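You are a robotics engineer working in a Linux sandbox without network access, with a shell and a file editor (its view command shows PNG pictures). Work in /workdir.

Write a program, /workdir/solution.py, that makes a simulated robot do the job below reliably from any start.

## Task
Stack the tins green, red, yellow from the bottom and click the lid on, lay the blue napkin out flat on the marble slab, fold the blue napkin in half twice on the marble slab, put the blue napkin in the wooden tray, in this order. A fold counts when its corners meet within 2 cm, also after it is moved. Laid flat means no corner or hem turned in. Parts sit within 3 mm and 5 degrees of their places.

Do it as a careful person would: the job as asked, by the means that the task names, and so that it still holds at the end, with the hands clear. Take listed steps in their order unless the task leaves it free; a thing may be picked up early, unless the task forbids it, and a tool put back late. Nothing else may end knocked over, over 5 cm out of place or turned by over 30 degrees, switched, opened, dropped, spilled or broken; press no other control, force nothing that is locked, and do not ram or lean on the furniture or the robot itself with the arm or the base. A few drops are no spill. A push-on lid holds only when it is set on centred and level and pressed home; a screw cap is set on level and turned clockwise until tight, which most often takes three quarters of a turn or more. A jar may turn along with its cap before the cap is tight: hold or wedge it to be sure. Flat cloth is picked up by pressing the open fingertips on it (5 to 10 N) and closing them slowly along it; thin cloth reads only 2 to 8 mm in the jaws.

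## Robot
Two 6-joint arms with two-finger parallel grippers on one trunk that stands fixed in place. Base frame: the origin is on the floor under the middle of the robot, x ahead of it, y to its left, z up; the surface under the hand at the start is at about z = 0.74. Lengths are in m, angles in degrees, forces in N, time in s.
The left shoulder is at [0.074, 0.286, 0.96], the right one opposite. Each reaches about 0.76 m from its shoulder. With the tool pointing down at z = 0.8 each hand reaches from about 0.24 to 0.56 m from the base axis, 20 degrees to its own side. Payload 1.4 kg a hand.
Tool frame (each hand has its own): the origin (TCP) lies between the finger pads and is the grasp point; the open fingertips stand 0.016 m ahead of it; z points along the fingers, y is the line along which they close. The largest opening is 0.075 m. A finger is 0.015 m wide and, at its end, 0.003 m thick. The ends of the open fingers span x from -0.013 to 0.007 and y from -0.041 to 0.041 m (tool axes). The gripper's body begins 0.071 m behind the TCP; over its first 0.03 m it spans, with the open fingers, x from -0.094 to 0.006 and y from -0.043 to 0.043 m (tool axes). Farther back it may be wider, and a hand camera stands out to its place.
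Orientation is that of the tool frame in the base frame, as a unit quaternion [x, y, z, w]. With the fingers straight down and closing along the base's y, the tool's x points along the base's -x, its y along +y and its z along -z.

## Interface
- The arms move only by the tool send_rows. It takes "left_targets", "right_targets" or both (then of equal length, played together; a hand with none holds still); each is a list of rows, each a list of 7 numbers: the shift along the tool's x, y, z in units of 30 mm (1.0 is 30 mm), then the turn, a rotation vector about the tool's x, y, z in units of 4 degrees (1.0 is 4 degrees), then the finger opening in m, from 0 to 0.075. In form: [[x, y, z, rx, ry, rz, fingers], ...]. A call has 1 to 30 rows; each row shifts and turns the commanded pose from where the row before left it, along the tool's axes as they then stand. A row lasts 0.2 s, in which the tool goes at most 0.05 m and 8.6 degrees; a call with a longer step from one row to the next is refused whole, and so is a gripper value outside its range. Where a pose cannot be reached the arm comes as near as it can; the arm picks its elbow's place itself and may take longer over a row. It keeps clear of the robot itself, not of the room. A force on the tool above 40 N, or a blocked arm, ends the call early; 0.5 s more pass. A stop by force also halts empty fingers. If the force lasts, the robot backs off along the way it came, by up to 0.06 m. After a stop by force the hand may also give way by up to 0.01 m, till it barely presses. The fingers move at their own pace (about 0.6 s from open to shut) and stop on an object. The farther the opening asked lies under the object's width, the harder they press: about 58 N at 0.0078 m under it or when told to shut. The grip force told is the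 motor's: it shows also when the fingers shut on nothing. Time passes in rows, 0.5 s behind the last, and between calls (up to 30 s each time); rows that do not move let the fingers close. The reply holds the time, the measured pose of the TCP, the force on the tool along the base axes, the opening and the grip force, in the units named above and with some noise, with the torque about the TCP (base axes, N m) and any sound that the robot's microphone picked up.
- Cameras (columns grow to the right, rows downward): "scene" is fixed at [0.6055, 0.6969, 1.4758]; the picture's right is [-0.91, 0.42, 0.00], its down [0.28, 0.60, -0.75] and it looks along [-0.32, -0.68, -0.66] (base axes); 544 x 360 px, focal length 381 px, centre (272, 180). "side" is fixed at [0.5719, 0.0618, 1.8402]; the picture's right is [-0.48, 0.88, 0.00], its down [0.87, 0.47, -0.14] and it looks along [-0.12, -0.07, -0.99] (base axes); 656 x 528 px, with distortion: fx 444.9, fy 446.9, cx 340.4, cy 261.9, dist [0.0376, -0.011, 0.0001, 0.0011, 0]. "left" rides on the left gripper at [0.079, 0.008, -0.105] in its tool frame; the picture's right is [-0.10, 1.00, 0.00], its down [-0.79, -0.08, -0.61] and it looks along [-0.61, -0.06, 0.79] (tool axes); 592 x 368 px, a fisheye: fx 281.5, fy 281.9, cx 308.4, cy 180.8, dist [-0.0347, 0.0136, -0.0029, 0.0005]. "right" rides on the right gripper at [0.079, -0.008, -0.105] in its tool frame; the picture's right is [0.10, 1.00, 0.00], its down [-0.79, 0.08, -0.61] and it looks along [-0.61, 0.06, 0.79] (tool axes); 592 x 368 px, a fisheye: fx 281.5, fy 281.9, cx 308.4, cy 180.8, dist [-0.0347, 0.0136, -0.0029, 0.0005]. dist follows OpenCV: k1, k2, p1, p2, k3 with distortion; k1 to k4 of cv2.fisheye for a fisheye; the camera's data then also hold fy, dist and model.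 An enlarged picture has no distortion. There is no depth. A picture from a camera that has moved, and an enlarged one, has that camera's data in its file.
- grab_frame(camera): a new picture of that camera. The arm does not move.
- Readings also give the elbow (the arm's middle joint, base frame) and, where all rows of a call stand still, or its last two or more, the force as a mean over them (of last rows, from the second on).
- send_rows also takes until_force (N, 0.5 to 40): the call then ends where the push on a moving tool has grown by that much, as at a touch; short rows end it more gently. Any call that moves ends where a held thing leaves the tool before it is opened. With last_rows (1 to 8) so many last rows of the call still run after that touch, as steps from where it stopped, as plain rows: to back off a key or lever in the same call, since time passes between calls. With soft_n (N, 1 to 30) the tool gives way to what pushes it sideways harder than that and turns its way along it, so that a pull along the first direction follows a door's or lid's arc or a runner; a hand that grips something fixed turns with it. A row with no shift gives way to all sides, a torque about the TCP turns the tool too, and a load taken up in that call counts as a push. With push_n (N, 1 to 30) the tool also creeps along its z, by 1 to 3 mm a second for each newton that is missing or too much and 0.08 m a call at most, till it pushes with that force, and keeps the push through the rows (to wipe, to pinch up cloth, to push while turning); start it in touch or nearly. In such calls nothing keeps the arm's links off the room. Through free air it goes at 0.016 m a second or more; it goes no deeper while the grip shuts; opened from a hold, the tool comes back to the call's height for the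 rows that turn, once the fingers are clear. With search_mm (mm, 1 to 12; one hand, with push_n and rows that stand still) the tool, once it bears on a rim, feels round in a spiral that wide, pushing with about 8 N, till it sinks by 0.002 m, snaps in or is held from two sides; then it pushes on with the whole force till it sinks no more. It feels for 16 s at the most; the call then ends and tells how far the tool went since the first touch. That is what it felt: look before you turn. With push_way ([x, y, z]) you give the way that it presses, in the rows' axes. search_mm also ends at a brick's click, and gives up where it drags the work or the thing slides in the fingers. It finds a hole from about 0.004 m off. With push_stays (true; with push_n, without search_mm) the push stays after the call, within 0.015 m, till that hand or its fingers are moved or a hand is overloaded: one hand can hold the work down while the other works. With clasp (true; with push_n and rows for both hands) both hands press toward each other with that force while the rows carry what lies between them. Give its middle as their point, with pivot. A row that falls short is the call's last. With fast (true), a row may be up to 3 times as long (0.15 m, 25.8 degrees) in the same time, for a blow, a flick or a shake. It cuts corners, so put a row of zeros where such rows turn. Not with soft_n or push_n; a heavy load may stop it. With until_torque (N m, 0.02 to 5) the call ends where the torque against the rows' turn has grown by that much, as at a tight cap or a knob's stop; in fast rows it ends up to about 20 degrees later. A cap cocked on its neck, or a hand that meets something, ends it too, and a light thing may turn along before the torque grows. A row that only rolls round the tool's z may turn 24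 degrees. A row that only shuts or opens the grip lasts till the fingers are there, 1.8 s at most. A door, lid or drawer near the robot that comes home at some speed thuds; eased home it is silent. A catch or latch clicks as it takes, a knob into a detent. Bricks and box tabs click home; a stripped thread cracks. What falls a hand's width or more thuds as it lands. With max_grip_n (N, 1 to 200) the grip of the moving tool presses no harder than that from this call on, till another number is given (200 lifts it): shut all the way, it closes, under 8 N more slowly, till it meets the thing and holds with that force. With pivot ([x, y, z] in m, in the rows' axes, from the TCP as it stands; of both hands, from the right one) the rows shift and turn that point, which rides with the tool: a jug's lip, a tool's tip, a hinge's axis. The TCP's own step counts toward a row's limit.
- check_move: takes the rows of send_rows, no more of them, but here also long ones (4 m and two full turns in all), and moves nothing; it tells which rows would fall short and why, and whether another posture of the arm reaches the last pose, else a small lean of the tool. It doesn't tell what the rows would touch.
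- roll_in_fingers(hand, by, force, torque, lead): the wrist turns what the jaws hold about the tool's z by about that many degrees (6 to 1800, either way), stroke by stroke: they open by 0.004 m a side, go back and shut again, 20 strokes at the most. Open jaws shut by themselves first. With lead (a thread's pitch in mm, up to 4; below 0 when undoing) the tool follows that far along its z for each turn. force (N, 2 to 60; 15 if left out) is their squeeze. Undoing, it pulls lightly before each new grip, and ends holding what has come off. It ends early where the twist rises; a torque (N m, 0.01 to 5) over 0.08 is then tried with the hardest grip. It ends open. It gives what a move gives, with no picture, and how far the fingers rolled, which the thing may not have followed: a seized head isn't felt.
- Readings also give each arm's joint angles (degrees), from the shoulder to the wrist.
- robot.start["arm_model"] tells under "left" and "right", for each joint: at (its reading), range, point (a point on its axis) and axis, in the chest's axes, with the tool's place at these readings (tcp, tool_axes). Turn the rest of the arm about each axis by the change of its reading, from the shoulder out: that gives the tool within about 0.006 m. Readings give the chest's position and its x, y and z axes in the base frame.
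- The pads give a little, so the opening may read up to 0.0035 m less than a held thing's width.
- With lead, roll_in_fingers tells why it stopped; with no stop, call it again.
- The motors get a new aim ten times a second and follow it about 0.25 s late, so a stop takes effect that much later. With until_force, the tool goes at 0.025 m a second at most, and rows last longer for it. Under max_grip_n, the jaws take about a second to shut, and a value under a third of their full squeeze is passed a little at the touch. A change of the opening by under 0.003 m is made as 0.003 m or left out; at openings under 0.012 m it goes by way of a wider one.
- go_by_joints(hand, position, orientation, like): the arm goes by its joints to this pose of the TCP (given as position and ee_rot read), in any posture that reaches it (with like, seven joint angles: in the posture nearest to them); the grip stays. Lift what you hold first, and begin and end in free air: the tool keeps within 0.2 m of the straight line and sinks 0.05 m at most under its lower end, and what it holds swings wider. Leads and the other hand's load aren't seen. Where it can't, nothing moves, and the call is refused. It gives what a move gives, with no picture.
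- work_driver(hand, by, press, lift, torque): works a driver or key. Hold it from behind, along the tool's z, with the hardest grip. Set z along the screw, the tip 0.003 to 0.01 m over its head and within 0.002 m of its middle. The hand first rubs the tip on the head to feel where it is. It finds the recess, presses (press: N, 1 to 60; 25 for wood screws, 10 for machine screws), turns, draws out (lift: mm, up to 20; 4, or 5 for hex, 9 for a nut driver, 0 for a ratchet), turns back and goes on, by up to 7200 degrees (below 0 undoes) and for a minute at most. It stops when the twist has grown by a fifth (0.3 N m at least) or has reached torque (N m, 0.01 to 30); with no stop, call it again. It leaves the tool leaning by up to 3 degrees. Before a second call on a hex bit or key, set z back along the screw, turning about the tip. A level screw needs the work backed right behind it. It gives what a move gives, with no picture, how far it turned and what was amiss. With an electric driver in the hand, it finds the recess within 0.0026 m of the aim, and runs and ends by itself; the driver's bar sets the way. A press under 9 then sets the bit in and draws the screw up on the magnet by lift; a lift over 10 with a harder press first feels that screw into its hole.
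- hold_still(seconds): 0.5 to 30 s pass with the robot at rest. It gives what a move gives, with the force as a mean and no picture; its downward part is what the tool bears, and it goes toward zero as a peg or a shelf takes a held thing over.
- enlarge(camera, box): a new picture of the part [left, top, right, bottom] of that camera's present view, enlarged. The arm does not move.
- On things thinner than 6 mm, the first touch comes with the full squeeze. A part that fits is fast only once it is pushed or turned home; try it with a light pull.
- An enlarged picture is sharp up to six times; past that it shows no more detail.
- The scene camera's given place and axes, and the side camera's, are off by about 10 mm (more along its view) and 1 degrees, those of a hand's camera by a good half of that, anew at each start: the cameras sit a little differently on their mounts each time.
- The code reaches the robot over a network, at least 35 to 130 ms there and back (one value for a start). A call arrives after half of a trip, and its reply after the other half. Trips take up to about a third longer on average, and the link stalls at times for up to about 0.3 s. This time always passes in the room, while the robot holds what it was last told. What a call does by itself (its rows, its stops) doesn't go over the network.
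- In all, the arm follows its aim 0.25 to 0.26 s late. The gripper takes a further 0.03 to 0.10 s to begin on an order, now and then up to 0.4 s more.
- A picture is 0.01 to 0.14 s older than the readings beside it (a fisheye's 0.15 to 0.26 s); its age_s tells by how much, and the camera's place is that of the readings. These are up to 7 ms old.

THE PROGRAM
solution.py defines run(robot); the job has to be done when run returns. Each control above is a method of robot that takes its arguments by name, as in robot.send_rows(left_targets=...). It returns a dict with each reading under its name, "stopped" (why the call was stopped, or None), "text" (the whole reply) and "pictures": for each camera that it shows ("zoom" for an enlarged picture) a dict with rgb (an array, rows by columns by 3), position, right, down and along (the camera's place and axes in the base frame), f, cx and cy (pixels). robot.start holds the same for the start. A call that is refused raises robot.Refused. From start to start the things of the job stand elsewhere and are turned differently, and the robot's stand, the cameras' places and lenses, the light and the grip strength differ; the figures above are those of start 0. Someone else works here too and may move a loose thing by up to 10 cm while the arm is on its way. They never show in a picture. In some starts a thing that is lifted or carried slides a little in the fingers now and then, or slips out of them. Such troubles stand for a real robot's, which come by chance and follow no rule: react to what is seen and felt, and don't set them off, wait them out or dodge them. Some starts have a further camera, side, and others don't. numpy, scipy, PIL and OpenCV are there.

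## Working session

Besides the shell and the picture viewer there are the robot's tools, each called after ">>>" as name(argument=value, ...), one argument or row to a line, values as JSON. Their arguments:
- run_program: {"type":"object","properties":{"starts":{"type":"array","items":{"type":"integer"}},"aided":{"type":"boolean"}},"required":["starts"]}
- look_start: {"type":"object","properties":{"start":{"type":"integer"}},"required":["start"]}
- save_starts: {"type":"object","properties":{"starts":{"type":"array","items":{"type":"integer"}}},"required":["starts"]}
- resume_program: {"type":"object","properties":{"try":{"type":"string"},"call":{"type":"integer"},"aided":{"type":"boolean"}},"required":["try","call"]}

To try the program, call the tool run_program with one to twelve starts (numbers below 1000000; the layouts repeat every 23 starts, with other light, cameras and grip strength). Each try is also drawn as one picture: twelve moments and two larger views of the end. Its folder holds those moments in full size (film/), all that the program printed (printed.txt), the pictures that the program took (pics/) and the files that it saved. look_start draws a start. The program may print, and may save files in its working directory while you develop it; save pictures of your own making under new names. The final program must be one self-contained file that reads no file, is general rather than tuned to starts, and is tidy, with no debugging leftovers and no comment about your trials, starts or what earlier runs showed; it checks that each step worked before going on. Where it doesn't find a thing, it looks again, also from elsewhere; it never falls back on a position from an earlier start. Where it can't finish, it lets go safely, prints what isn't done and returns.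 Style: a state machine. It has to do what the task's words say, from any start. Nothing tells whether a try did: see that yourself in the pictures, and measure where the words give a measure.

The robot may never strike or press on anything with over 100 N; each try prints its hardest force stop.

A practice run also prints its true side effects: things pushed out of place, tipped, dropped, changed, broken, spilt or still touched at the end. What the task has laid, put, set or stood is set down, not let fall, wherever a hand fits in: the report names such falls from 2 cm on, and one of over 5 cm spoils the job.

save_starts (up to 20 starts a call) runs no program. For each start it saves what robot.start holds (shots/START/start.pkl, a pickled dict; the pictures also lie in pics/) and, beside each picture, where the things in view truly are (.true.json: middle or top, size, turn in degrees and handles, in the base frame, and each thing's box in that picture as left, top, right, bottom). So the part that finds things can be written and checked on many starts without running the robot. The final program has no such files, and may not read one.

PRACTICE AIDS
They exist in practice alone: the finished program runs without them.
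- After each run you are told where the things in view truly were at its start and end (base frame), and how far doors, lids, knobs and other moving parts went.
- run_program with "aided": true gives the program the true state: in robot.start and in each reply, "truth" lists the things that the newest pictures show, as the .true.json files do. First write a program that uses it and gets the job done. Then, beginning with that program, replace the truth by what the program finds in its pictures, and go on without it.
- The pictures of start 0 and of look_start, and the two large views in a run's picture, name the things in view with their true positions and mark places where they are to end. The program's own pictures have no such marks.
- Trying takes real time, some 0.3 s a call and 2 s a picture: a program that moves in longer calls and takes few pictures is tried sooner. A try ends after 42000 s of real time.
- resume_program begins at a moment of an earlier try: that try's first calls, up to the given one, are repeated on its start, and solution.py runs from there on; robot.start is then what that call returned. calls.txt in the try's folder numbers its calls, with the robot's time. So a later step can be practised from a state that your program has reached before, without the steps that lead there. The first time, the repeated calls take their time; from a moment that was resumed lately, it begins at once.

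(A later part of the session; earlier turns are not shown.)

View /workdir/view/v.png

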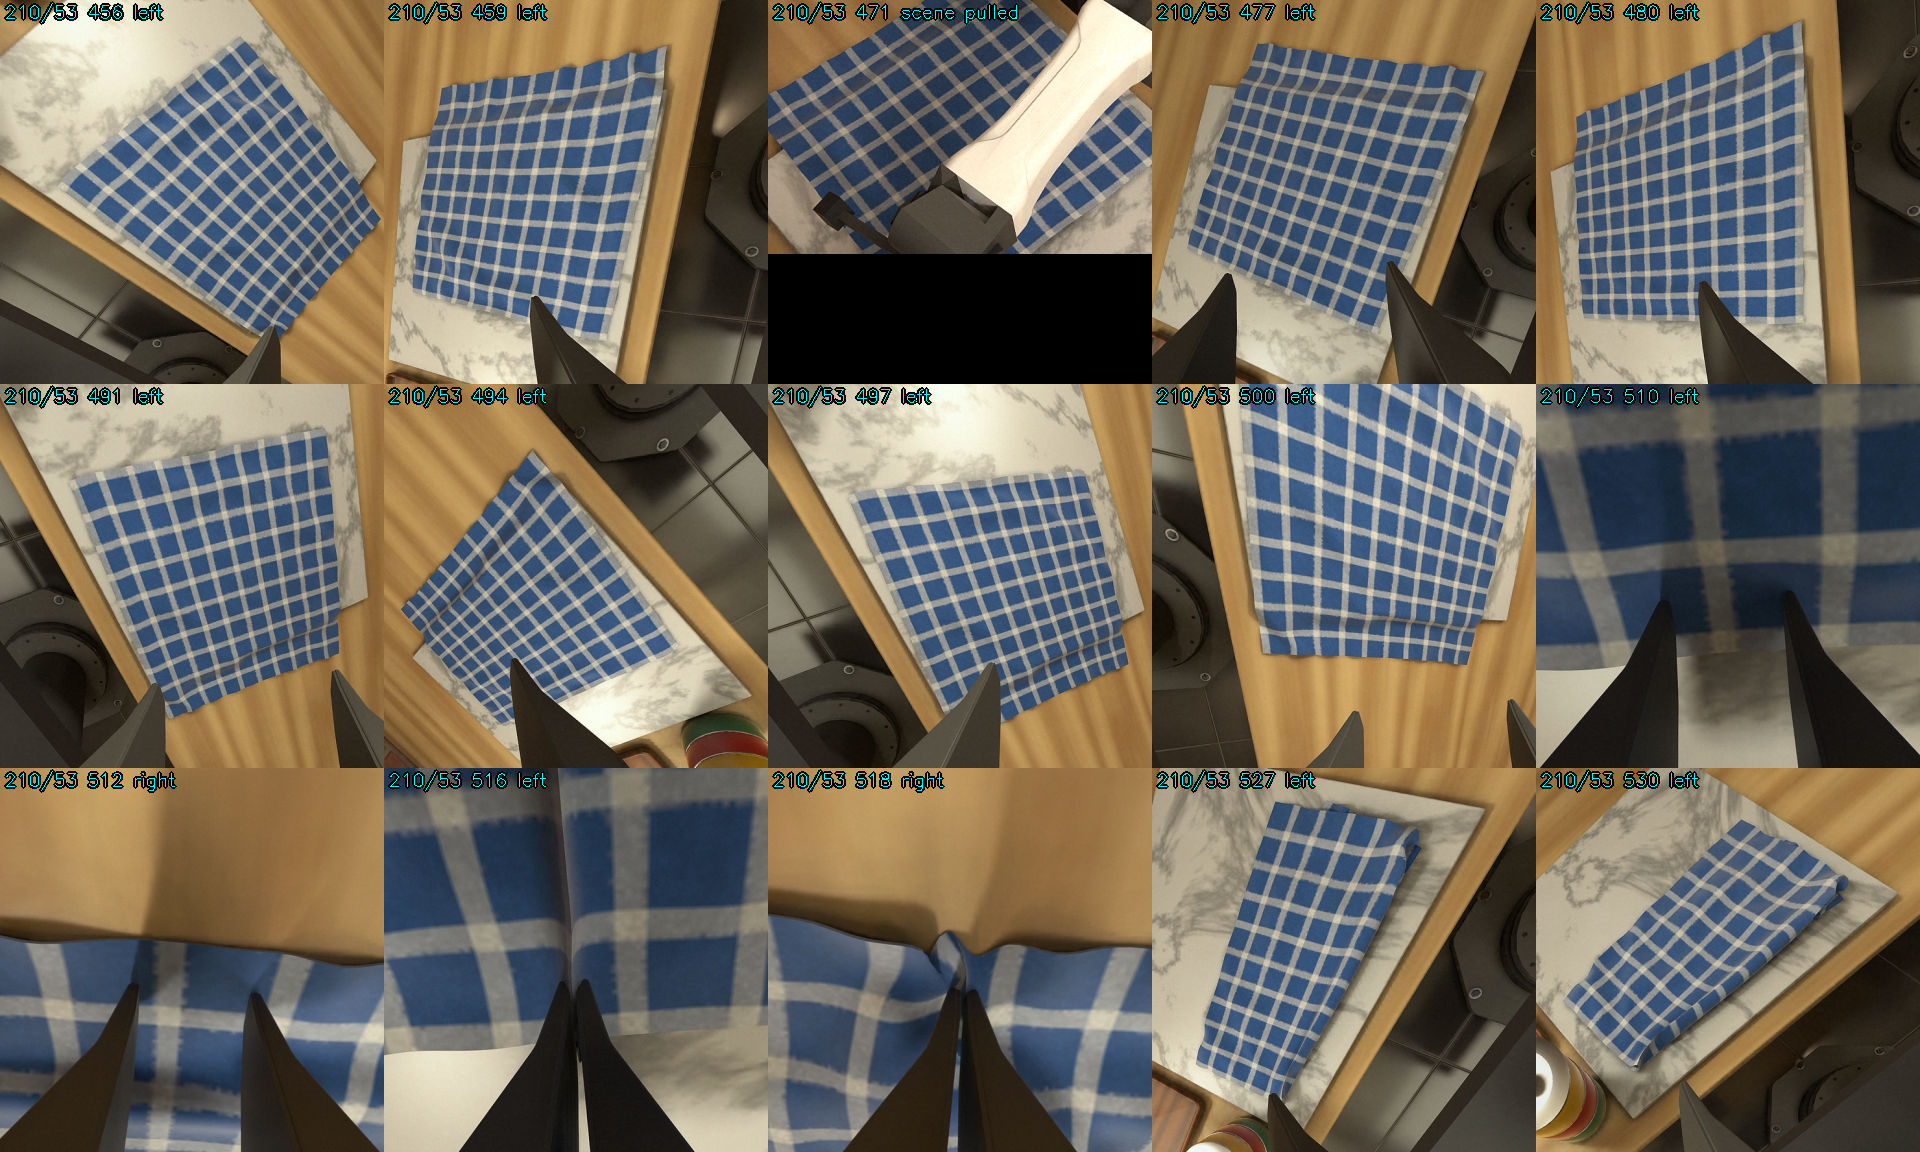

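```bash
cd /workdir && wc -l src/*.py exp/*.py dev/*.py && cat src/a_geometry.py src/c_rig.py
```

```text
   243 src/a_geometry.py
   180 src/b1_view.py
   127 src/b2_tiffin.py
   145 src/b3_napkin.py
   468 src/c_rig.py
   269 src/d_tiffin.py
   293 src/e_cloth.py
   367 src/e_napkin.py
   149 src/f_job.py
    26 exp/c1.py
    12 exp/c2.py
    18 exp/c3.py
    15 exp/c4.py
    23 exp/cal3.py
    24 exp/cal4.py
    23 exp/calib.py
    48 exp/common.py
    49 exp/common2.py
    61 exp/common3.py
    60 exp/common4.py
     8 exp/d1.py
    28 exp/d2.py
    15 exp/d3.py
    25 exp/d4.py
    14 exp/d5.py
    24 exp/d6.py
     9 exp/d7.py
    22 exp/d8.py
    25 exp/e1.py
     5 exp/f1.py
    24 exp/f2.py
     4 exp/f3.py
     8 exp/f4.py
    12 exp/f5.py
     1 exp/film.py
     1 exp/full.py
     2 exp/g.py
    17 exp/g1.py
    24 exp/g2.py
     8 exp/g3.py
     3 exp/g4.py
   149 exp/geom0.py
    26 exp/h.py
    20 exp/i.py
    33 exp/ident.py
    17 exp/j.py
    62 exp/k.py
   104 exp/lib0.py
    24 exp/loop.py
    40 exp/loop1.py
    53 exp/mid.py
    25 exp/p.py
    19 exp/probe.py
    21 exp/s1.py
    18 exp/s2.py
    27 exp/t1.py
    91 exp/two.py
    78 exp/view0.py
     8 exp/w1.py
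    24 exp/z1.py
    22 exp/z2.py
    16 dev/cal1.py
    27 dev/cal2.py
    15 dev/cal5.py
     7 dev/ck.py
    76 dev/clothhooks.py
    46 dev/dry.py
    24 dev/dry2.py
    16 dev/dry3.py
    20 dev/dry4.py
     9 dev/ed.py
     9 dev/f1.py
    12 dev/f1b.py
    15 dev/f1c.py
    29 dev/ff.py
    43 dev/hooks.py
    19 dev/id2.py
    32 dev/jobhooks.py
    18 dev/kin.py
    28 dev/lib.py
     7 dev/m.py
    19 dev/mont.py
    29 dev/n.py
    25 dev/naps.py
    23 dev/r.py
    19 dev/rem.py
    14 dev/seq.py
    15 dev/show.py
    13 dev/summ.py
    15 dev/t.py
    23 dev/t_cloth.py
    11 dev/t_cyc.py
    12 dev/t_edge.py
    19 dev/t_f1.py
    22 dev/t_f1b.py
    13 dev/t_f1c.py
     9 dev/t_f2.py
    15 dev/t_f2b.py
    27 dev/t_f2c.py
    19 dev/t_f2d.py
    20 dev/t_fit.py
    24 dev/t_fold.py
    23 dev/t_kin.py
    19 dev/t_lane.py
    15 dev/t_m2.py
    10 dev/t_mid.py
    26 dev/t_relief.py
     6 dev/t_ridge.py
     8 dev/t_sc.py
    22 dev/t_tins.py
    11 dev/t_tips.py
     3 dev/t_tmp.py
    17 dev/t_tray.py
     7 dev/v.py
     5 dev/v1.py
    11 dev/v2.py
     9 dev/vv.py
  4786 total
"""Stacks and closes a tiffin, then spreads a napkin, folds it twice and puts it in the tray.

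Everything is measured with the hand cameras. The marble slab serves as the target against
which the arms are calibrated, and as the reference in every later picture.
"""
import collections
import contextlib
import functools
import itertools
from dataclasses import dataclass

import cv2
import numpy as np
from scipy import ndimage
from scipy.optimize import least_squares
from scipy.spatial.distance import cdist
from scipy.spatial.transform import Rotation

HANDS = ("left", "right")
AHEAD, LEFT, UP = np.eye(3)
FINGERS_DOWN = np.diag([-1.0, 1.0, -1.0])

TABLE_HEIGHT = 0.74
SLAB_SIDE, SLAB_THICKNESS = 0.37, 0.01
MARBLE_TINT = np.array([1.06, 1.0, 0.87])

# A tin is placed by the middle line of its bead, the lid by its outer edge.
RIM_RADIUS, RIM_HEIGHT, BEAD_RADIUS = 0.0428, 0.0445, 0.00175
LID_RADIUS, LID_HEIGHT, KNOB_HEIGHT = 0.045, 0.0065, 0.0215
TIN_PITCH, LID_PITCH = 0.04, 0.002
SCAN_STEP = 0.00025

NAPKIN_SIDE, FOLD_TOLERANCE = 0.31, 0.013
TRAY_SIDE, TRAY_WALL, TRAY_FLOOR, TRAY_HEIGHT = 0.215, 0.005, 0.005, 0.022

JAW_OPEN = 0.075
TIP_AHEAD = 0.016
JOINT_STIFFNESS = np.array([75.0, 75.0, 75.0, 10.0, 10.0, 10.0])


class Setback(Exception):
    """A step did not work out; the job may look again and retry."""


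# ---------------------------------------------------------------- geometry

def norm(v):
    return np.linalg.norm(v, axis=-1)


def unit(v):
    v = np.asarray(v, float)
    return v / np.maximum(norm(v), 1e-12)[..., None]


def turn(rotvec):
    rotvec = np.array(rotvec, float)
    return Rotation.from_rotvec(rotvec.reshape(-1, 3)).as_matrix().reshape(rotvec.shape + (3,))


def rotvec_of(matrix):
    return Rotation.from_matrix(matrix).as_rotvec()


def turn_onto(a, b):
    """The smallest rotation that takes direction a to direction b."""
    a, b = unit(a), unit(b)
    axis = np.cross(a, b)
    return turn(unit(axis) * np.arctan2(norm(axis), a @ b))


def pose(axes, origin):
    origin = np.asarray(origin, float)
    result = np.zeros(np.broadcast_shapes(np.shape(axes)[:-2], origin.shape[:-1]) + (4, 4))
    result[..., :3, :3], result[..., :3, 3], result[..., 3, 3] = axes, origin, 1
    return result


def small_pose(six):
    return pose(turn(six[3:6]), six[:3])


def inverse(frame):
    back = np.swapaxes(frame[..., :3, :3], -1, -2)
    return pose(back, -(back @ frame[..., :3, 3:])[..., 0])


def apply(frame, points):
    """Points given in a frame, in its parent's axes; a stack of frames gives a stack of point lists."""
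    origin = frame[:3, 3] if frame.ndim == 2 else frame[..., None, :3, 3]
    return np.asarray(points, float) @ np.swapaxes(frame[..., :3, :3], -1, -2) + origin


def shifted(frame, shift):
    return pose(frame[..., :3, :3], frame[..., :3, 3] + shift)


def blend(a, b, shares):
    shares = np.asarray(shares)[..., None]
    axes = a[:3, :3] @ turn(shares * rotvec_of(a[:3, :3].T @ b[:3, :3]))
    return pose(axes, a[:3, 3] + shares * (b[:3, 3] - a[:3, 3]))


def gap(a, b):
    """Distance (m) and angle (degrees) between two poses."""
    step = inverse(a) @ b
    return norm(step[..., :3, 3]), np.degrees(norm(rotvec_of(step[..., :3, :3])))


def at_height(xy, z):
    xy = np.asarray(xy, float)[..., :2]
    return np.concatenate([xy, np.broadcast_to(z, xy.shape[:-1])[..., None]], axis=-1)


def level(v):
    return at_height(v, 0.0)


def heading(angle):
    return np.stack([np.cos(angle), np.sin(angle), np.zeros_like(angle, float)], axis=-1)


def bearing(v):
    return np.arctan2(v[..., 1], v[..., 0])


def wrap(angle, period=2 * np.pi):
    return (angle + period / 2) % period - period / 2


def yawed(angle):
    return turn(np.asarray(angle)[..., None] * UP)


def ring(centre, radius, count=12):
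    return centre + radius * heading(np.arange(count) * 2 * np.pi / count)


def disc(centre, radius):
    return np.concatenate([ring(centre, radius), ring(centre, 0.6 * radius, 8), ring(centre, 0.25 * radius, 4)])


def combinations(*ranges):
    return [axis.ravel() for axis in np.meshgrid(*ranges, indexing="ij")]


def hand_pose(tip, yaw, tilt, towards=None):
    """Fingers down at tip, the camera facing yaw, then tilted to point towards a bearing (yaw if none)."""
    axis = np.cross(heading(yaw if towards is None else towards), UP)
    return pose(turn(axis * np.asarray(tilt)[..., None]) @ yawed(yaw) @ FINGERS_DOWN, tip)


@dataclass
class Square:
    """A level square, given by the middle of its top."""
    centre: np.ndarray
    yaw: float
    side: float

    def outward(self, index):
        return heading(self.yaw + np.asarray(index) * np.pi / 2)

    def outline(self, per_side=1):
        sides, shares = combinations(np.arange(4), np.linspace(-1, 1, per_side, endpoint=False))
        return self.centre + self.side / 2 * (self.outward(sides) + shares[:, None] * self.outward(sides + 1))

    def beyond(self, points):
        """How far points lie outside of the square, seen from above."""
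        return np.abs((points - self.centre) @ self.outward([0, 1]).T).max(-1) - self.side / 2


# ---------------------------------------------------------------- arm kinematics

class Chain:
    """One arm up to the point between its fingertips: a turret, three parallel hinges, a yaw and a roll."""

    def __init__(self, model, chest):
        used = [i for i, axis in enumerate(model["axis"]) if norm(axis) > 0.5]
        self.home = np.radians(model["at"])[used]
        self.limits = np.radians(model["range"])[used]
        self.points = apply(chest, model["point"])[used]
        self.axes = unit(np.array(model["axis"])[used] @ chest[:3, :3].T)
        tool_axes = turn(rotvec_of(np.array(model["tool_axes"]).T))
        self.tool = chest @ pose(tool_axes, model["tcp"] + TIP_AHEAD * tool_axes[:, 2])
        self.foot = self.points[0]
        along = np.linalg.lstsq(np.c_[self.axes[4], -self.axes[5]], self.points[5] - self.points[4], rcond=None)[0]
        self.points[4] = self.points[5] = self.points[5] + along[1] * self.axes[5]
        self.wrist_in_tool = apply(inverse(self.tool), self.points[5])
        outward = unit(np.cross(self.axes[1], UP))
        outward *= np.sign(outward @ (self.points[3] - self.foot))
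        flat = np.c_[(self.points - self.foot) @ outward, self.points[:, 2]]
        self.shoulder = flat[1]
        self.lengths = norm(np.diff(flat[1:5], axis=0))
        hinge, last_link = np.cross(outward, UP), unit(self.points[4] - self.points[3])
        natural = [UP, hinge, hinge, hinge, np.cross(last_link, hinge), self.tool[:3, 2]]
        self.signs = np.sign(np.sum(self.axes * natural, axis=1))
        self.zero = self.home - self.signs * self._natural_angles(self.tool)[0]

    def links(self, angles):
        """The motion of each link from its home place."""
        turns = turn(self.axes * (angles - self.home)[..., None])
        steps = pose(turns, self.points - (turns @ self.points[..., None])[..., 0])
        return np.stack(list(itertools.accumulate(np.moveaxis(steps, -3, 0), np.matmul)), axis=-3)

    def forward(self, angles):
        return self.links(angles)[..., 5, :, :] @ self.tool

    def joints(self, angles):
        """A point on each joint's axis, and the axes."""
        links = self.links(angles)
        turns = links[..., :3, :3]
        return (turns @ self.points[..., None])[..., 0] + links[..., :3, 3], (turns @ self.axes[..., None])[..., 0]

    def torques(self, angles, point, force):
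        """The joint torques that exert a force at a point of the hand."""
        points, axes = self.joints(angles)
        return np.sum(np.cross(point[..., None, :] - points, force) * axes, -1)

    def _natural_angles(self, tool):
        x_axis, z_axis = tool[..., :3, 0], tool[..., :3, 2]
        wrist = tool[..., :3, :3] @ self.wrist_in_tool + tool[..., :3, 3]
        swing = bearing(wrist - self.foot)
        outward = heading(swing)
        hinge = np.cross(outward, UP)
        pitch = np.arctan2(z_axis[..., 2], np.sum(z_axis * outward, -1))
        yaw = np.arcsin(np.clip(np.sum(z_axis * hinge, -1), -1, 1))
        yaw_axis = unit(np.cross(z_axis, hinge))
        roll = np.arctan2(np.sum(np.cross(yaw_axis, x_axis) * z_axis, -1), np.sum(yaw_axis * x_axis, -1))
        upper, fore, last = self.lengths
        reach = norm((wrist - self.foot)[..., :2]) - last * np.cos(pitch) - self.shoulder[0]
        rise = wrist[..., 2] - last * np.sin(pitch) - self.shoulder[1]
        cosine = (reach ** 2 + rise ** 2 - upper ** 2 - fore ** 2) / (2 * upper * fore)
        bend = -np.arccos(np.clip(cosine, -1, 1))
        lift = np.arctan2(rise, reach) - np.arctan2(fore * np.sin(bend), upper + fore * np.cos(bend))
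        return np.stack([swing, lift, bend, wrap(pitch - lift - bend), yaw, roll], -1), cosine

    def solve(self, tool):
        """Joint angles for tool poses, and the degrees left to the nearest limit or to a straight elbow."""
        natural, cosine = self._natural_angles(tool)
        angles = self.zero + self.signs * natural
        room = np.minimum(angles - self.limits[:, 0], self.limits[:, 1] - angles).min(-1)
        elbow_room = -natural[..., 2] - np.radians(12) - 3 * np.maximum(cosine - 1, 0)
        return angles, np.degrees(np.minimum(room, elbow_room))


# ---------------------------------------------------------------- the arms

# Balls that wrap the hand: x, y, z from the shut fingertips, the share of the opening that adds to y, and the radius.
HAND_BALLS = np.array([[x, side * y, z, side / 2, radius]
                       for x, y, z, radius in [(-0.003, 0.001, -0.012, 0.012), (-0.014, 0.003, -0.042, 0.021),
                                               (-0.015, 0.008, -0.078, 0.025), (-0.07, 0.008, -0.078, 0.025)]
                       for side in (-1, 1)] + [[0.083, 0, -0.128, 0, 0.025], [-0.044, 0, -0.11, 0, 0.05]])
ARM_RADII = np.r_[HAND_BALLS[:, 4], 0.045, 0.045, 0.05, 0.045, 0.045, 0.055, 0.045, 0.045, 0.055]
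NO_ARM = np.zeros((len(ARM_RADII), 3))
OPEN_FINGERTIPS = np.array([[0.0064, -0.039, -0.001], [0.0064, 0.039, -0.001]])
FINGER_SHAPE = np.array([[0.009, -0.002, 0.002], [0.009, 0.006, 0.002], [-0.008, -0.002, 0.002],
                         [-0.06, -0.002, -0.085], [0.004, -0.002, -0.085], [0.004, 0.03, -0.085]])
PALM_SHAPE = np.array(list(itertools.product((-0.094, 0.008), (-0.046, 0.046), (-0.08, -0.117))))


def arms_apart(balls, others):
    squares = np.sum(balls ** 2, -1)[..., None] + np.sum(others ** 2, -1)[..., None, :] - 2 * balls @ np.swapaxes(others, -1, -2)
    return (np.sqrt(np.abs(squares)) - ARM_RADII[:, None] - ARM_RADII).min((-1, -2))


class Arm:
    """One arm: its readings, what it was last told, and how its true pose differs from the read one."""

    # Spreads of the calibrated errors: joint zeros, sag per N m, the camera's mount and the arm's.
    SPREAD = np.r_[np.radians([0.6, 0.6, 0.6, 3, 2.5, 3]), np.radians([0.01, 0.04, 0.04, 0.3, 0.3, 0.3]),
                   [0.008] * 3, np.radians([0.5] * 3), [0.004] * 3, np.radians([0.3, 1.0, 0.1])]
    SAG = np.radians([0, 0.14, 0, 0.35, 0.7, 0])
    PLAY = np.radians(0.12)

    def __init__(self, name, start):
        self.name = name
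        chest = pose(np.array(start["chest axes"]).T, start["chest position"])
        self.chain = Chain(start["arm_model"][name], chest)
        self.lens = View(start["pictures"][name])
        self.mount = inverse(self.chain.tool) @ self.lens.frame
        self.errors = np.zeros(len(self.SPREAD))
        self.play = np.zeros(6)
        self.balance = np.ones(3, np.float32)
        self.read(start)
        self.aim = self.angles
        self.jaw = self.opening

    def read(self, reply):
        axes = Rotation.from_quat(reply[self.name + "_ee_rot"]).as_matrix()
        self.angles = self.chain.solve(pose(axes, reply[self.name + "_position"] + TIP_AHEAD * axes[:, 2]))[0]
        self.opening = float(np.clip(reply[self.name + "_opening"], 0, JAW_OPEN))
        self.posture = {key: [float(value) for value in reply[f"{self.name}_{reading}"]]
                        for key, reading in (("position", "position"), ("orientation", "ee_rot"), ("like", "joint angles"))}
        self.force = np.array(reply.get(self.name + "_mean force", reply[self.name + "_wrist_force"]))

    def _bend(self, angles, errors):
        """True minus read joint angles."""
        hand = self.chain.forward(angles) @ np.array([-0.04, 0, -0.12, 1])
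        return errors[:6] + (self.SAG + errors[6:12]) * self.chain.torques(angles, hand[..., :3], -10 * UP)

    def _stand(self, errors):
        """How the whole arm is displaced; the readings are about right in the home posture."""
        home = self.chain.forward(self.chain.home + self._bend(self.chain.home, errors))
< truncated lines 423-557 >
... {arm: arm.rows(track, (jaws or {}).get(arm, arm.jaw)) for arm, track in tracks.items()}
        too_long = np.any([(norm(steps[:, :3]) > 1.63) | (norm(steps[:, 3:6]) > 2.1) for steps in rows.values()], axis=0)
        if too_long.any():
            long = np.flatnonzero(too_long)
            return self.send({arm: np.insert(track[1:], long, (track[long] + track[long + 1]) / 2, 0) for arm, track in tracks.items()},
                             {arm: np.repeat(steps[:, 6], 1 + too_long) for arm, steps in rows.items()})
        for first in range(0, len(too_long), 30):
            reply = self.robot.send_rows(**{arm.name + "_targets": rows[arm][first:first + 30].tolist() for arm in rows})
            self.note(reply)
            for arm, track in tracks.items():
                arm.aim, arm.jaw = track[:first + 31][-1], rows[arm][:first + 30][-1, 6]
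            if reply["stopped"] or "out of reach" in reply["text"]:
                for arm in tracks:
                    self.relax(arm)
            if reply["stopped"]:
                raise Setback(reply["stopped"])

    def relax(self, arm):
        """Aims an arm at where it is, so that the aim from which rows count is known again."""
        arm.aim = arm.angles
        with contextlib.suppress(self.robot.Refused):
            self.note(self.robot.go_by_joints(hand=arm.name, **arm.posture))

    def swing(self, goals, pace=0.045):
        """Moves arms straight in joint space."""
        count = 1
        while True:
            tracks = {arm: np.linspace(arm.aim, goal, count + 1) for arm, goal in goals.items()}
            steps = [gap(arm.chain.forward(track[:-1]), arm.chain.forward(track[1:])) for arm, track in tracks.items()]
            excess = max(max(way.max() / pace, angle.max() / 8) for way, angle in steps)
            if excess <= 1:
                return self.send({arm: track[1:] for arm, track in tracks.items()})
            count = int(np.ceil(count * excess))

    def follow(self, routes, pace=0.03):
        """Moves hands together along straight lines through lists of poses; pace is in metres a row."""
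        routes = {arm: np.array([arm.true_pose(arm.aim), *route]) for arm, route in routes.items()}
        needs = [np.maximum(way / pace, angle / 7) for way, angle in (gap(r[:-1], r[1:]) for r in routes.values())]
        counts = np.maximum(np.ceil(np.max(needs, axis=0)), 1).astype(int)
        tracks = {}
        for arm, route in routes.items():
            poses = np.concatenate([blend(a, b, np.arange(1, n + 1) / n) for a, b, n in zip(route, route[1:], counts)])
            angles, room = arm.solve(poses)
            if room.min() < -12:
                raise Setback(f"the {arm.name} arm cannot follow its way")
            tracks[arm] = np.clip(angles, *arm.chain.limits.T)
        self.send(tracks)

    def go(self, arm, target, pace=0.03):
        self.follow({arm: [target]}, pace)

    def travel(self, arm, target, opening=JAW_OPEN):
        """Takes an empty hand to a pose, by a detour if something is in the way."""
        goal, widest = arm.solve(target)[0], max(opening, arm.opening)
        arm.jaw = opening
        need = min(0.025, self.clearance(arm, np.array([arm.angles, goal]), widest).min() - 0.003)
        if self.clearance(arm, np.linspace(arm.angles, goal, 25), widest).min() < need:
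            middle = (arm.angles + goal) / 2
            vias = middle + self.random.normal(size=(200, 6)) * np.linspace(0.1, 0.6, 200)[:, None]
            vias, room = arm.chain.solve(arm.chain.forward(vias))
            vias = vias[room > 3]
            ways = np.concatenate([np.linspace(arm.angles, vias, 14), np.linspace(vias, goal, 14)])
            clear = self.clearance(arm, ways, widest).min(0)
            if clear.max() < min(need, 0.003):
                raise Setback(f"no free way for the {arm.name} arm")
            self.swing({arm: vias[np.argmax(np.minimum(clear, need) - 0.002 * norm(vias - middle))]})
        self.swing({arm: goal})

    def settle(self, targets, within=0.001, tries=8):
        """Nudges the aims until the joints' friction and sag no longer keep the hands off their poses."""
        for _ in range(tries):
            aims = {}
            for arm, target in targets.items():
                way, angle = gap(arm.pose, target)
                if way > within or angle > 1.0:
                    aims[arm] = arm.aim + np.clip(arm.solve(target)[0] - arm.angles, -0.03, 0.03)
            if not aims:
                break
            self.swing(aims)

    def press(self, forces, rows=2, air=0.0):
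        """Goes through a gap of air, then shifts the aims so that the soft joints add these forces at the fingertips."""
        tracks = {}
        for arm, force in forces.items():
            touch = arm.shifted_aims(air * unit(force))
            tracks[arm] = np.linspace(touch, touch + arm.chain.torques(arm.angles, arm.tip, force) / JOINT_STIFFNESS, rows + 1)
        self.send(tracks)

    def set_jaws(self, openings):
        self.send({arm: [arm.aim] for arm in openings}, openings)

    def rest_pose(self, arm):
        side = np.sign(arm.chain.foot[1])
        return hand_pose(at_height(arm.chain.foot + 0.27 * heading(0.7 * side), 1.03), 0.7 * side, 0.4)

    def rest(self, arm):
        if gap(arm.pose, self.rest_pose(arm))[0] > 0.03:
            self.travel(arm, self.rest_pose(arm))

    # ------------------------------------------------------------ looking

    def sight(self, arm, poses, points):
        """Which points the camera would see, past its open fingers and the other arm, from hand poses."""
        cameras = poses @ arm.camera_in_hand()
        local = apply(inverse(cameras), points)
        across, down = np.moveaxis(local[..., :2] / np.maximum(local[..., 2:], 1e-3), -1, 0)
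        past_fingers = (down < -0.16 + 0.7 * np.clip(np.abs(across) - 0.35, 0, 0.6)) | ((np.abs(across) < 0.18) & (down < 0.2))
        other = self.other(arm)
        eyes = cameras[..., None, :3, 3]
        balls = other.balls(other.angles) - eyes
        rays = unit(points - eyes)
        along = np.maximum(rays @ np.swapaxes(balls, -1, -2), 0)
        past_arm = (norm(balls)[..., None, :] ** 2 - along ** 2 > ARM_RADII ** 2)[..., 2:].all(-1)
        return past_fingers & past_arm & (np.abs(across) < 1.0) & (down > -1.05)

    def lookouts(self, arm, middle, heights, count=6000):
        """Reachable, clear hand poses around a point, and their joint angles."""
        random = self.random.uniform
        swing = arm.outward(middle) + random(-0.7, 0.7, count)
        tips = at_height(arm.chain.foot + random(0.15, 0.62, (count, 1)) * heading(swing), self.table + random(*heights, count))
        poses = hand_pose(tips, swing + random(-1.8, 1.8, count), random(0, 0.9, count), swing + random(-1.2, 1.2, count))
        poses = poses[(arm.chain.solve(poses)[1] > 7) & (tips[:, 0] > 0.24) & (np.abs(swing) < 1.2)]
        angles = arm.solve(poses)[0]
        clear = self.clearance(arm, angles) > 0.03
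        return poses[clear], angles[clear]

    def go_look(self, arm, points, steepness=1.0, away_from=None):
        """Takes an open hand to where its camera sees the points at about that sine of slope, and returns the view."""
        poses, angles = self.lookouts(arm, points.mean(0), (0.14, 0.45))
        eyes = (poses @ arm.camera_in_hand())[:, :3, 3]
        score = (4 * self.sight(arm, poses, points).mean(1) - 2 * np.abs(unit(eyes[:, None] - points)[..., 2] - steepness).mean(1)
                 - 0.05 * np.abs(angles - arm.angles).max(1))
        if away_from is not None:
            score += 3 * np.minimum(norm(eyes - away_from), 0.2)
        best = np.argsort(-score)[:30]
        direct = self.clearance(arm, np.linspace(arm.angles, angles[best], 12)[2:]).min(0) > 0.025
        for choice in best[np.argsort(-score[best] - 0.3 * direct)][::10]:
            with contextlib.suppress(Setback):
                self.travel(arm, poses[choice])
                return self.look(arm, points)
        raise Setback(f"the {arm.name} arm cannot get to where it would see")

    def snapshot(self, arm, points):
        """An enlarged picture from a hand's camera that takes in the points, with the robot masked out."""
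        self.wait()
        lens = arm.lens
        lens.frame = arm.pose @ arm.camera_in_hand()
        pixels = np.clip(lens.project(points), [60, 0], lens.size - [60, 0])
        low = np.minimum(pixels.min(0), lens.size - 100)
        box = np.r_[low, np.maximum(pixels.max(0), low + [100, 40])]
        view = View(self.robot.enlarge(camera=arm.name, box=[int(v) for v in box])["pictures"]["zoom"], arm.balance)
        view.frame = lens.frame
        view.cover(apply(arm.pose, PALM_SHAPE))
        for side in (-1, 1):
            view.cover(apply(arm.pose, (FINGER_SHAPE + [0, arm.opening / 2, 0]) * [1, side, 1]))
        other = self.other(arm)
        for middle, radius in zip(other.balls(other.angles), ARM_RADII):
            view.cover(middle + ring(0, radius) @ turn_onto(UP, middle - view.eye).T)
        return view

    def register(self, arm, view, spread, doubts):
        """Corrects a view's pose, and the arm's play with it, by the slab's edges; returns those edges."""
        def camera(play):
            return arm.true_pose(arm.angles, play=play) @ arm.camera_in_hand()

        for doubt in doubts:
            edges = slab_edges(view, self.slab, doubt)
            arm.play = least_squares(lambda play: np.r_[edge_misfit(camera(play), edges, self.slab), play / spread],
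                                     np.zeros(6), loss="soft_l1", x_scale=0.01).x
            view.frame = camera(arm.play)
        return edges

    def look(self, arm, points):
        arm.play = np.zeros(6)
        view = self.snapshot(arm, points)
        self.register(arm, view, Arm.PLAY, [0.02])
        return view

    # ------------------------------------------------------------ calibrating

    def locate_slab(self):
        """Finds the slab roughly, from the hands' present places or else from others."""
        for swing in (None, 0.0, -0.6, 0.6):
            if swing is not None:
                self.swing({arm: arm.solve(hand_pose(at_height(arm.chain.foot + 0.27 * heading(swing), 1.0), swing, 0.25))[0]
                            for arm in self.arms})
            cameras = HANDS + ("scene",)
            views = [View(self.robot.grab_frame(camera=name)["pictures"][name]) for name in cameras]
            score, slab = max((find_slab(view) for view in views), key=lambda found: found[0])
            if score > 0.45:
                self.slab = slab
                return
        raise Setback("the marble slab is not in sight")

    def measure_fingertips(self, arm):
        """Holds the open fingers in front of the slab and returns the rays to their tips."""
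        poses, angles = self.lookouts(arm, self.slab.centre, (0.12, 0.2))
        eyes = (poses @ arm.camera_in_hand())[:, None, :3, 3]
        rays = unit(apply(poses, OPEN_FINGERTIPS) - eyes)
        behind = eyes + rays * (self.slab.centre[2] - eyes[..., 2:]) / np.minimum(rays[..., 2:], -0.01)
        order = np.argsort(self.slab.beyond(behind).max(1) + 0.02 * np.abs(angles - arm.angles).max(1))
        for choice in order[:40:10]:
            self.travel(arm, poses[choice])
            tips = apply(arm.pose, OPEN_FINGERTIPS)
            view = self.snapshot(arm, apply(arm.pose, ring(0, 0.058)))
            rays = find_fingertips(view, view.project(tips))
            if rays is not None:
                return rays
        raise Setback(f"the {arm.name} fingertips cannot be made out")

    def sight_slab(self, arm, count=10):
        """Views the slab from postures that differ much; returns joint angles, view and edge rays for each."""
        outline = self.slab.outline(8)
        poses, angles = self.lookouts(arm, self.slab.centre, (0.12, 0.35))
        seen = self.sight(arm, poses, outline).mean(1)
        good = seen >= min(0.6, np.percentile(seen, 90))
        poses, angles, chosen = poses[good], angles[good], [seen[good].argmax()]
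        weights = np.array([2, 2, 1.5, 2, 2, 0.7])
        while len(chosen) < count:
            chosen.append(norm((angles[:, None] - angles[chosen]) * weights).min(1).argmax())
        sightings = []
        while chosen:
            nearest = min(chosen, key=lambda i: np.abs(angles[i] - arm.angles).max())
            chosen.remove(nearest)
            self.travel(arm, poses[nearest])
            view = self.snapshot(arm, Square(self.slab.centre, self.slab.yaw, SLAB_SIDE + 0.08).outline(4))
            edges = self.register(arm, view, 0.06, [0.13, 0.05, 0.012])
            arm.play = np.zeros(6)
            if len(set(edges[:, 0])) >= 3:
                sightings.append((arm.angles, view, edges))
        if len(sightings) < 6:
            raise Setback(f"the {arm.name} camera saw too little of the slab")
        return list(zip(*sightings))

    def calibrate(self):
        """Fits both arms' errors and the slab's place to views of the slab and of the fingertips."""
        angles, views, edges, tips = {}, {}, {}, {}
        for arm in self.arms:
            self.rest(self.other(arm))
            angles[arm], views[arm], edges[arm] = self.sight_slab(arm)
            tips[arm] = self.measure_fingertips(arm)
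        spread = np.r_[0.05, 0.05, 0.003, 0.1, Arm.SPREAD, Arm.SPREAD]

        def unpack(values):
            values = values * spread
            slab = Square(self.slab.centre + values[:3], self.slab.yaw + values[3], SLAB_SIDE)
            return slab, dict(zip(self.arms, values[4:].reshape(2, -1)))

        def cameras(arm, errors):
            return arm.true_pose(np.array(angles[arm]), errors[arm]) @ arm.camera_in_hand(errors[arm])

        def misfit(values):
            slab, errors = unpack(values)
            parts = [values]
            for arm in self.arms:
                rays = unit(apply(inverse(arm.camera_in_hand(errors[arm])), OPEN_FINGERTIPS))
                parts.append((rays - tips[arm]).ravel() / 0.002)
                parts += [edge_misfit(camera, seen, slab) / 2 for camera, seen in zip(cameras(arm, errors), edges[arm])]
            return np.concatenate(parts)

        values = np.zeros(len(spread))
        for doubt in (0.015, 0.006, 0.004):
            values = least_squares(misfit, values, loss="soft_l1", max_nfev=25, ftol=1e-4).x
            slab, errors = unpack(values)
            for arm in self.arms:
                for view, camera in zip(views[arm], cameras(arm, errors)):
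                    view.frame = camera
                edges[arm] = [slab_edges(view, slab, doubt) for view in views[arm]]
        if np.median(np.abs(misfit(values))) > 0.7 or min(sum(map(len, edges[arm])) for arm in self.arms) < 500:
            raise Setback("the views of the slab do not agree")
        self.slab = slab
        for arm in self.arms:
            arm.errors = errors[arm]
            arm.balance = arm.balance * white_balance(views[arm], slab)
```

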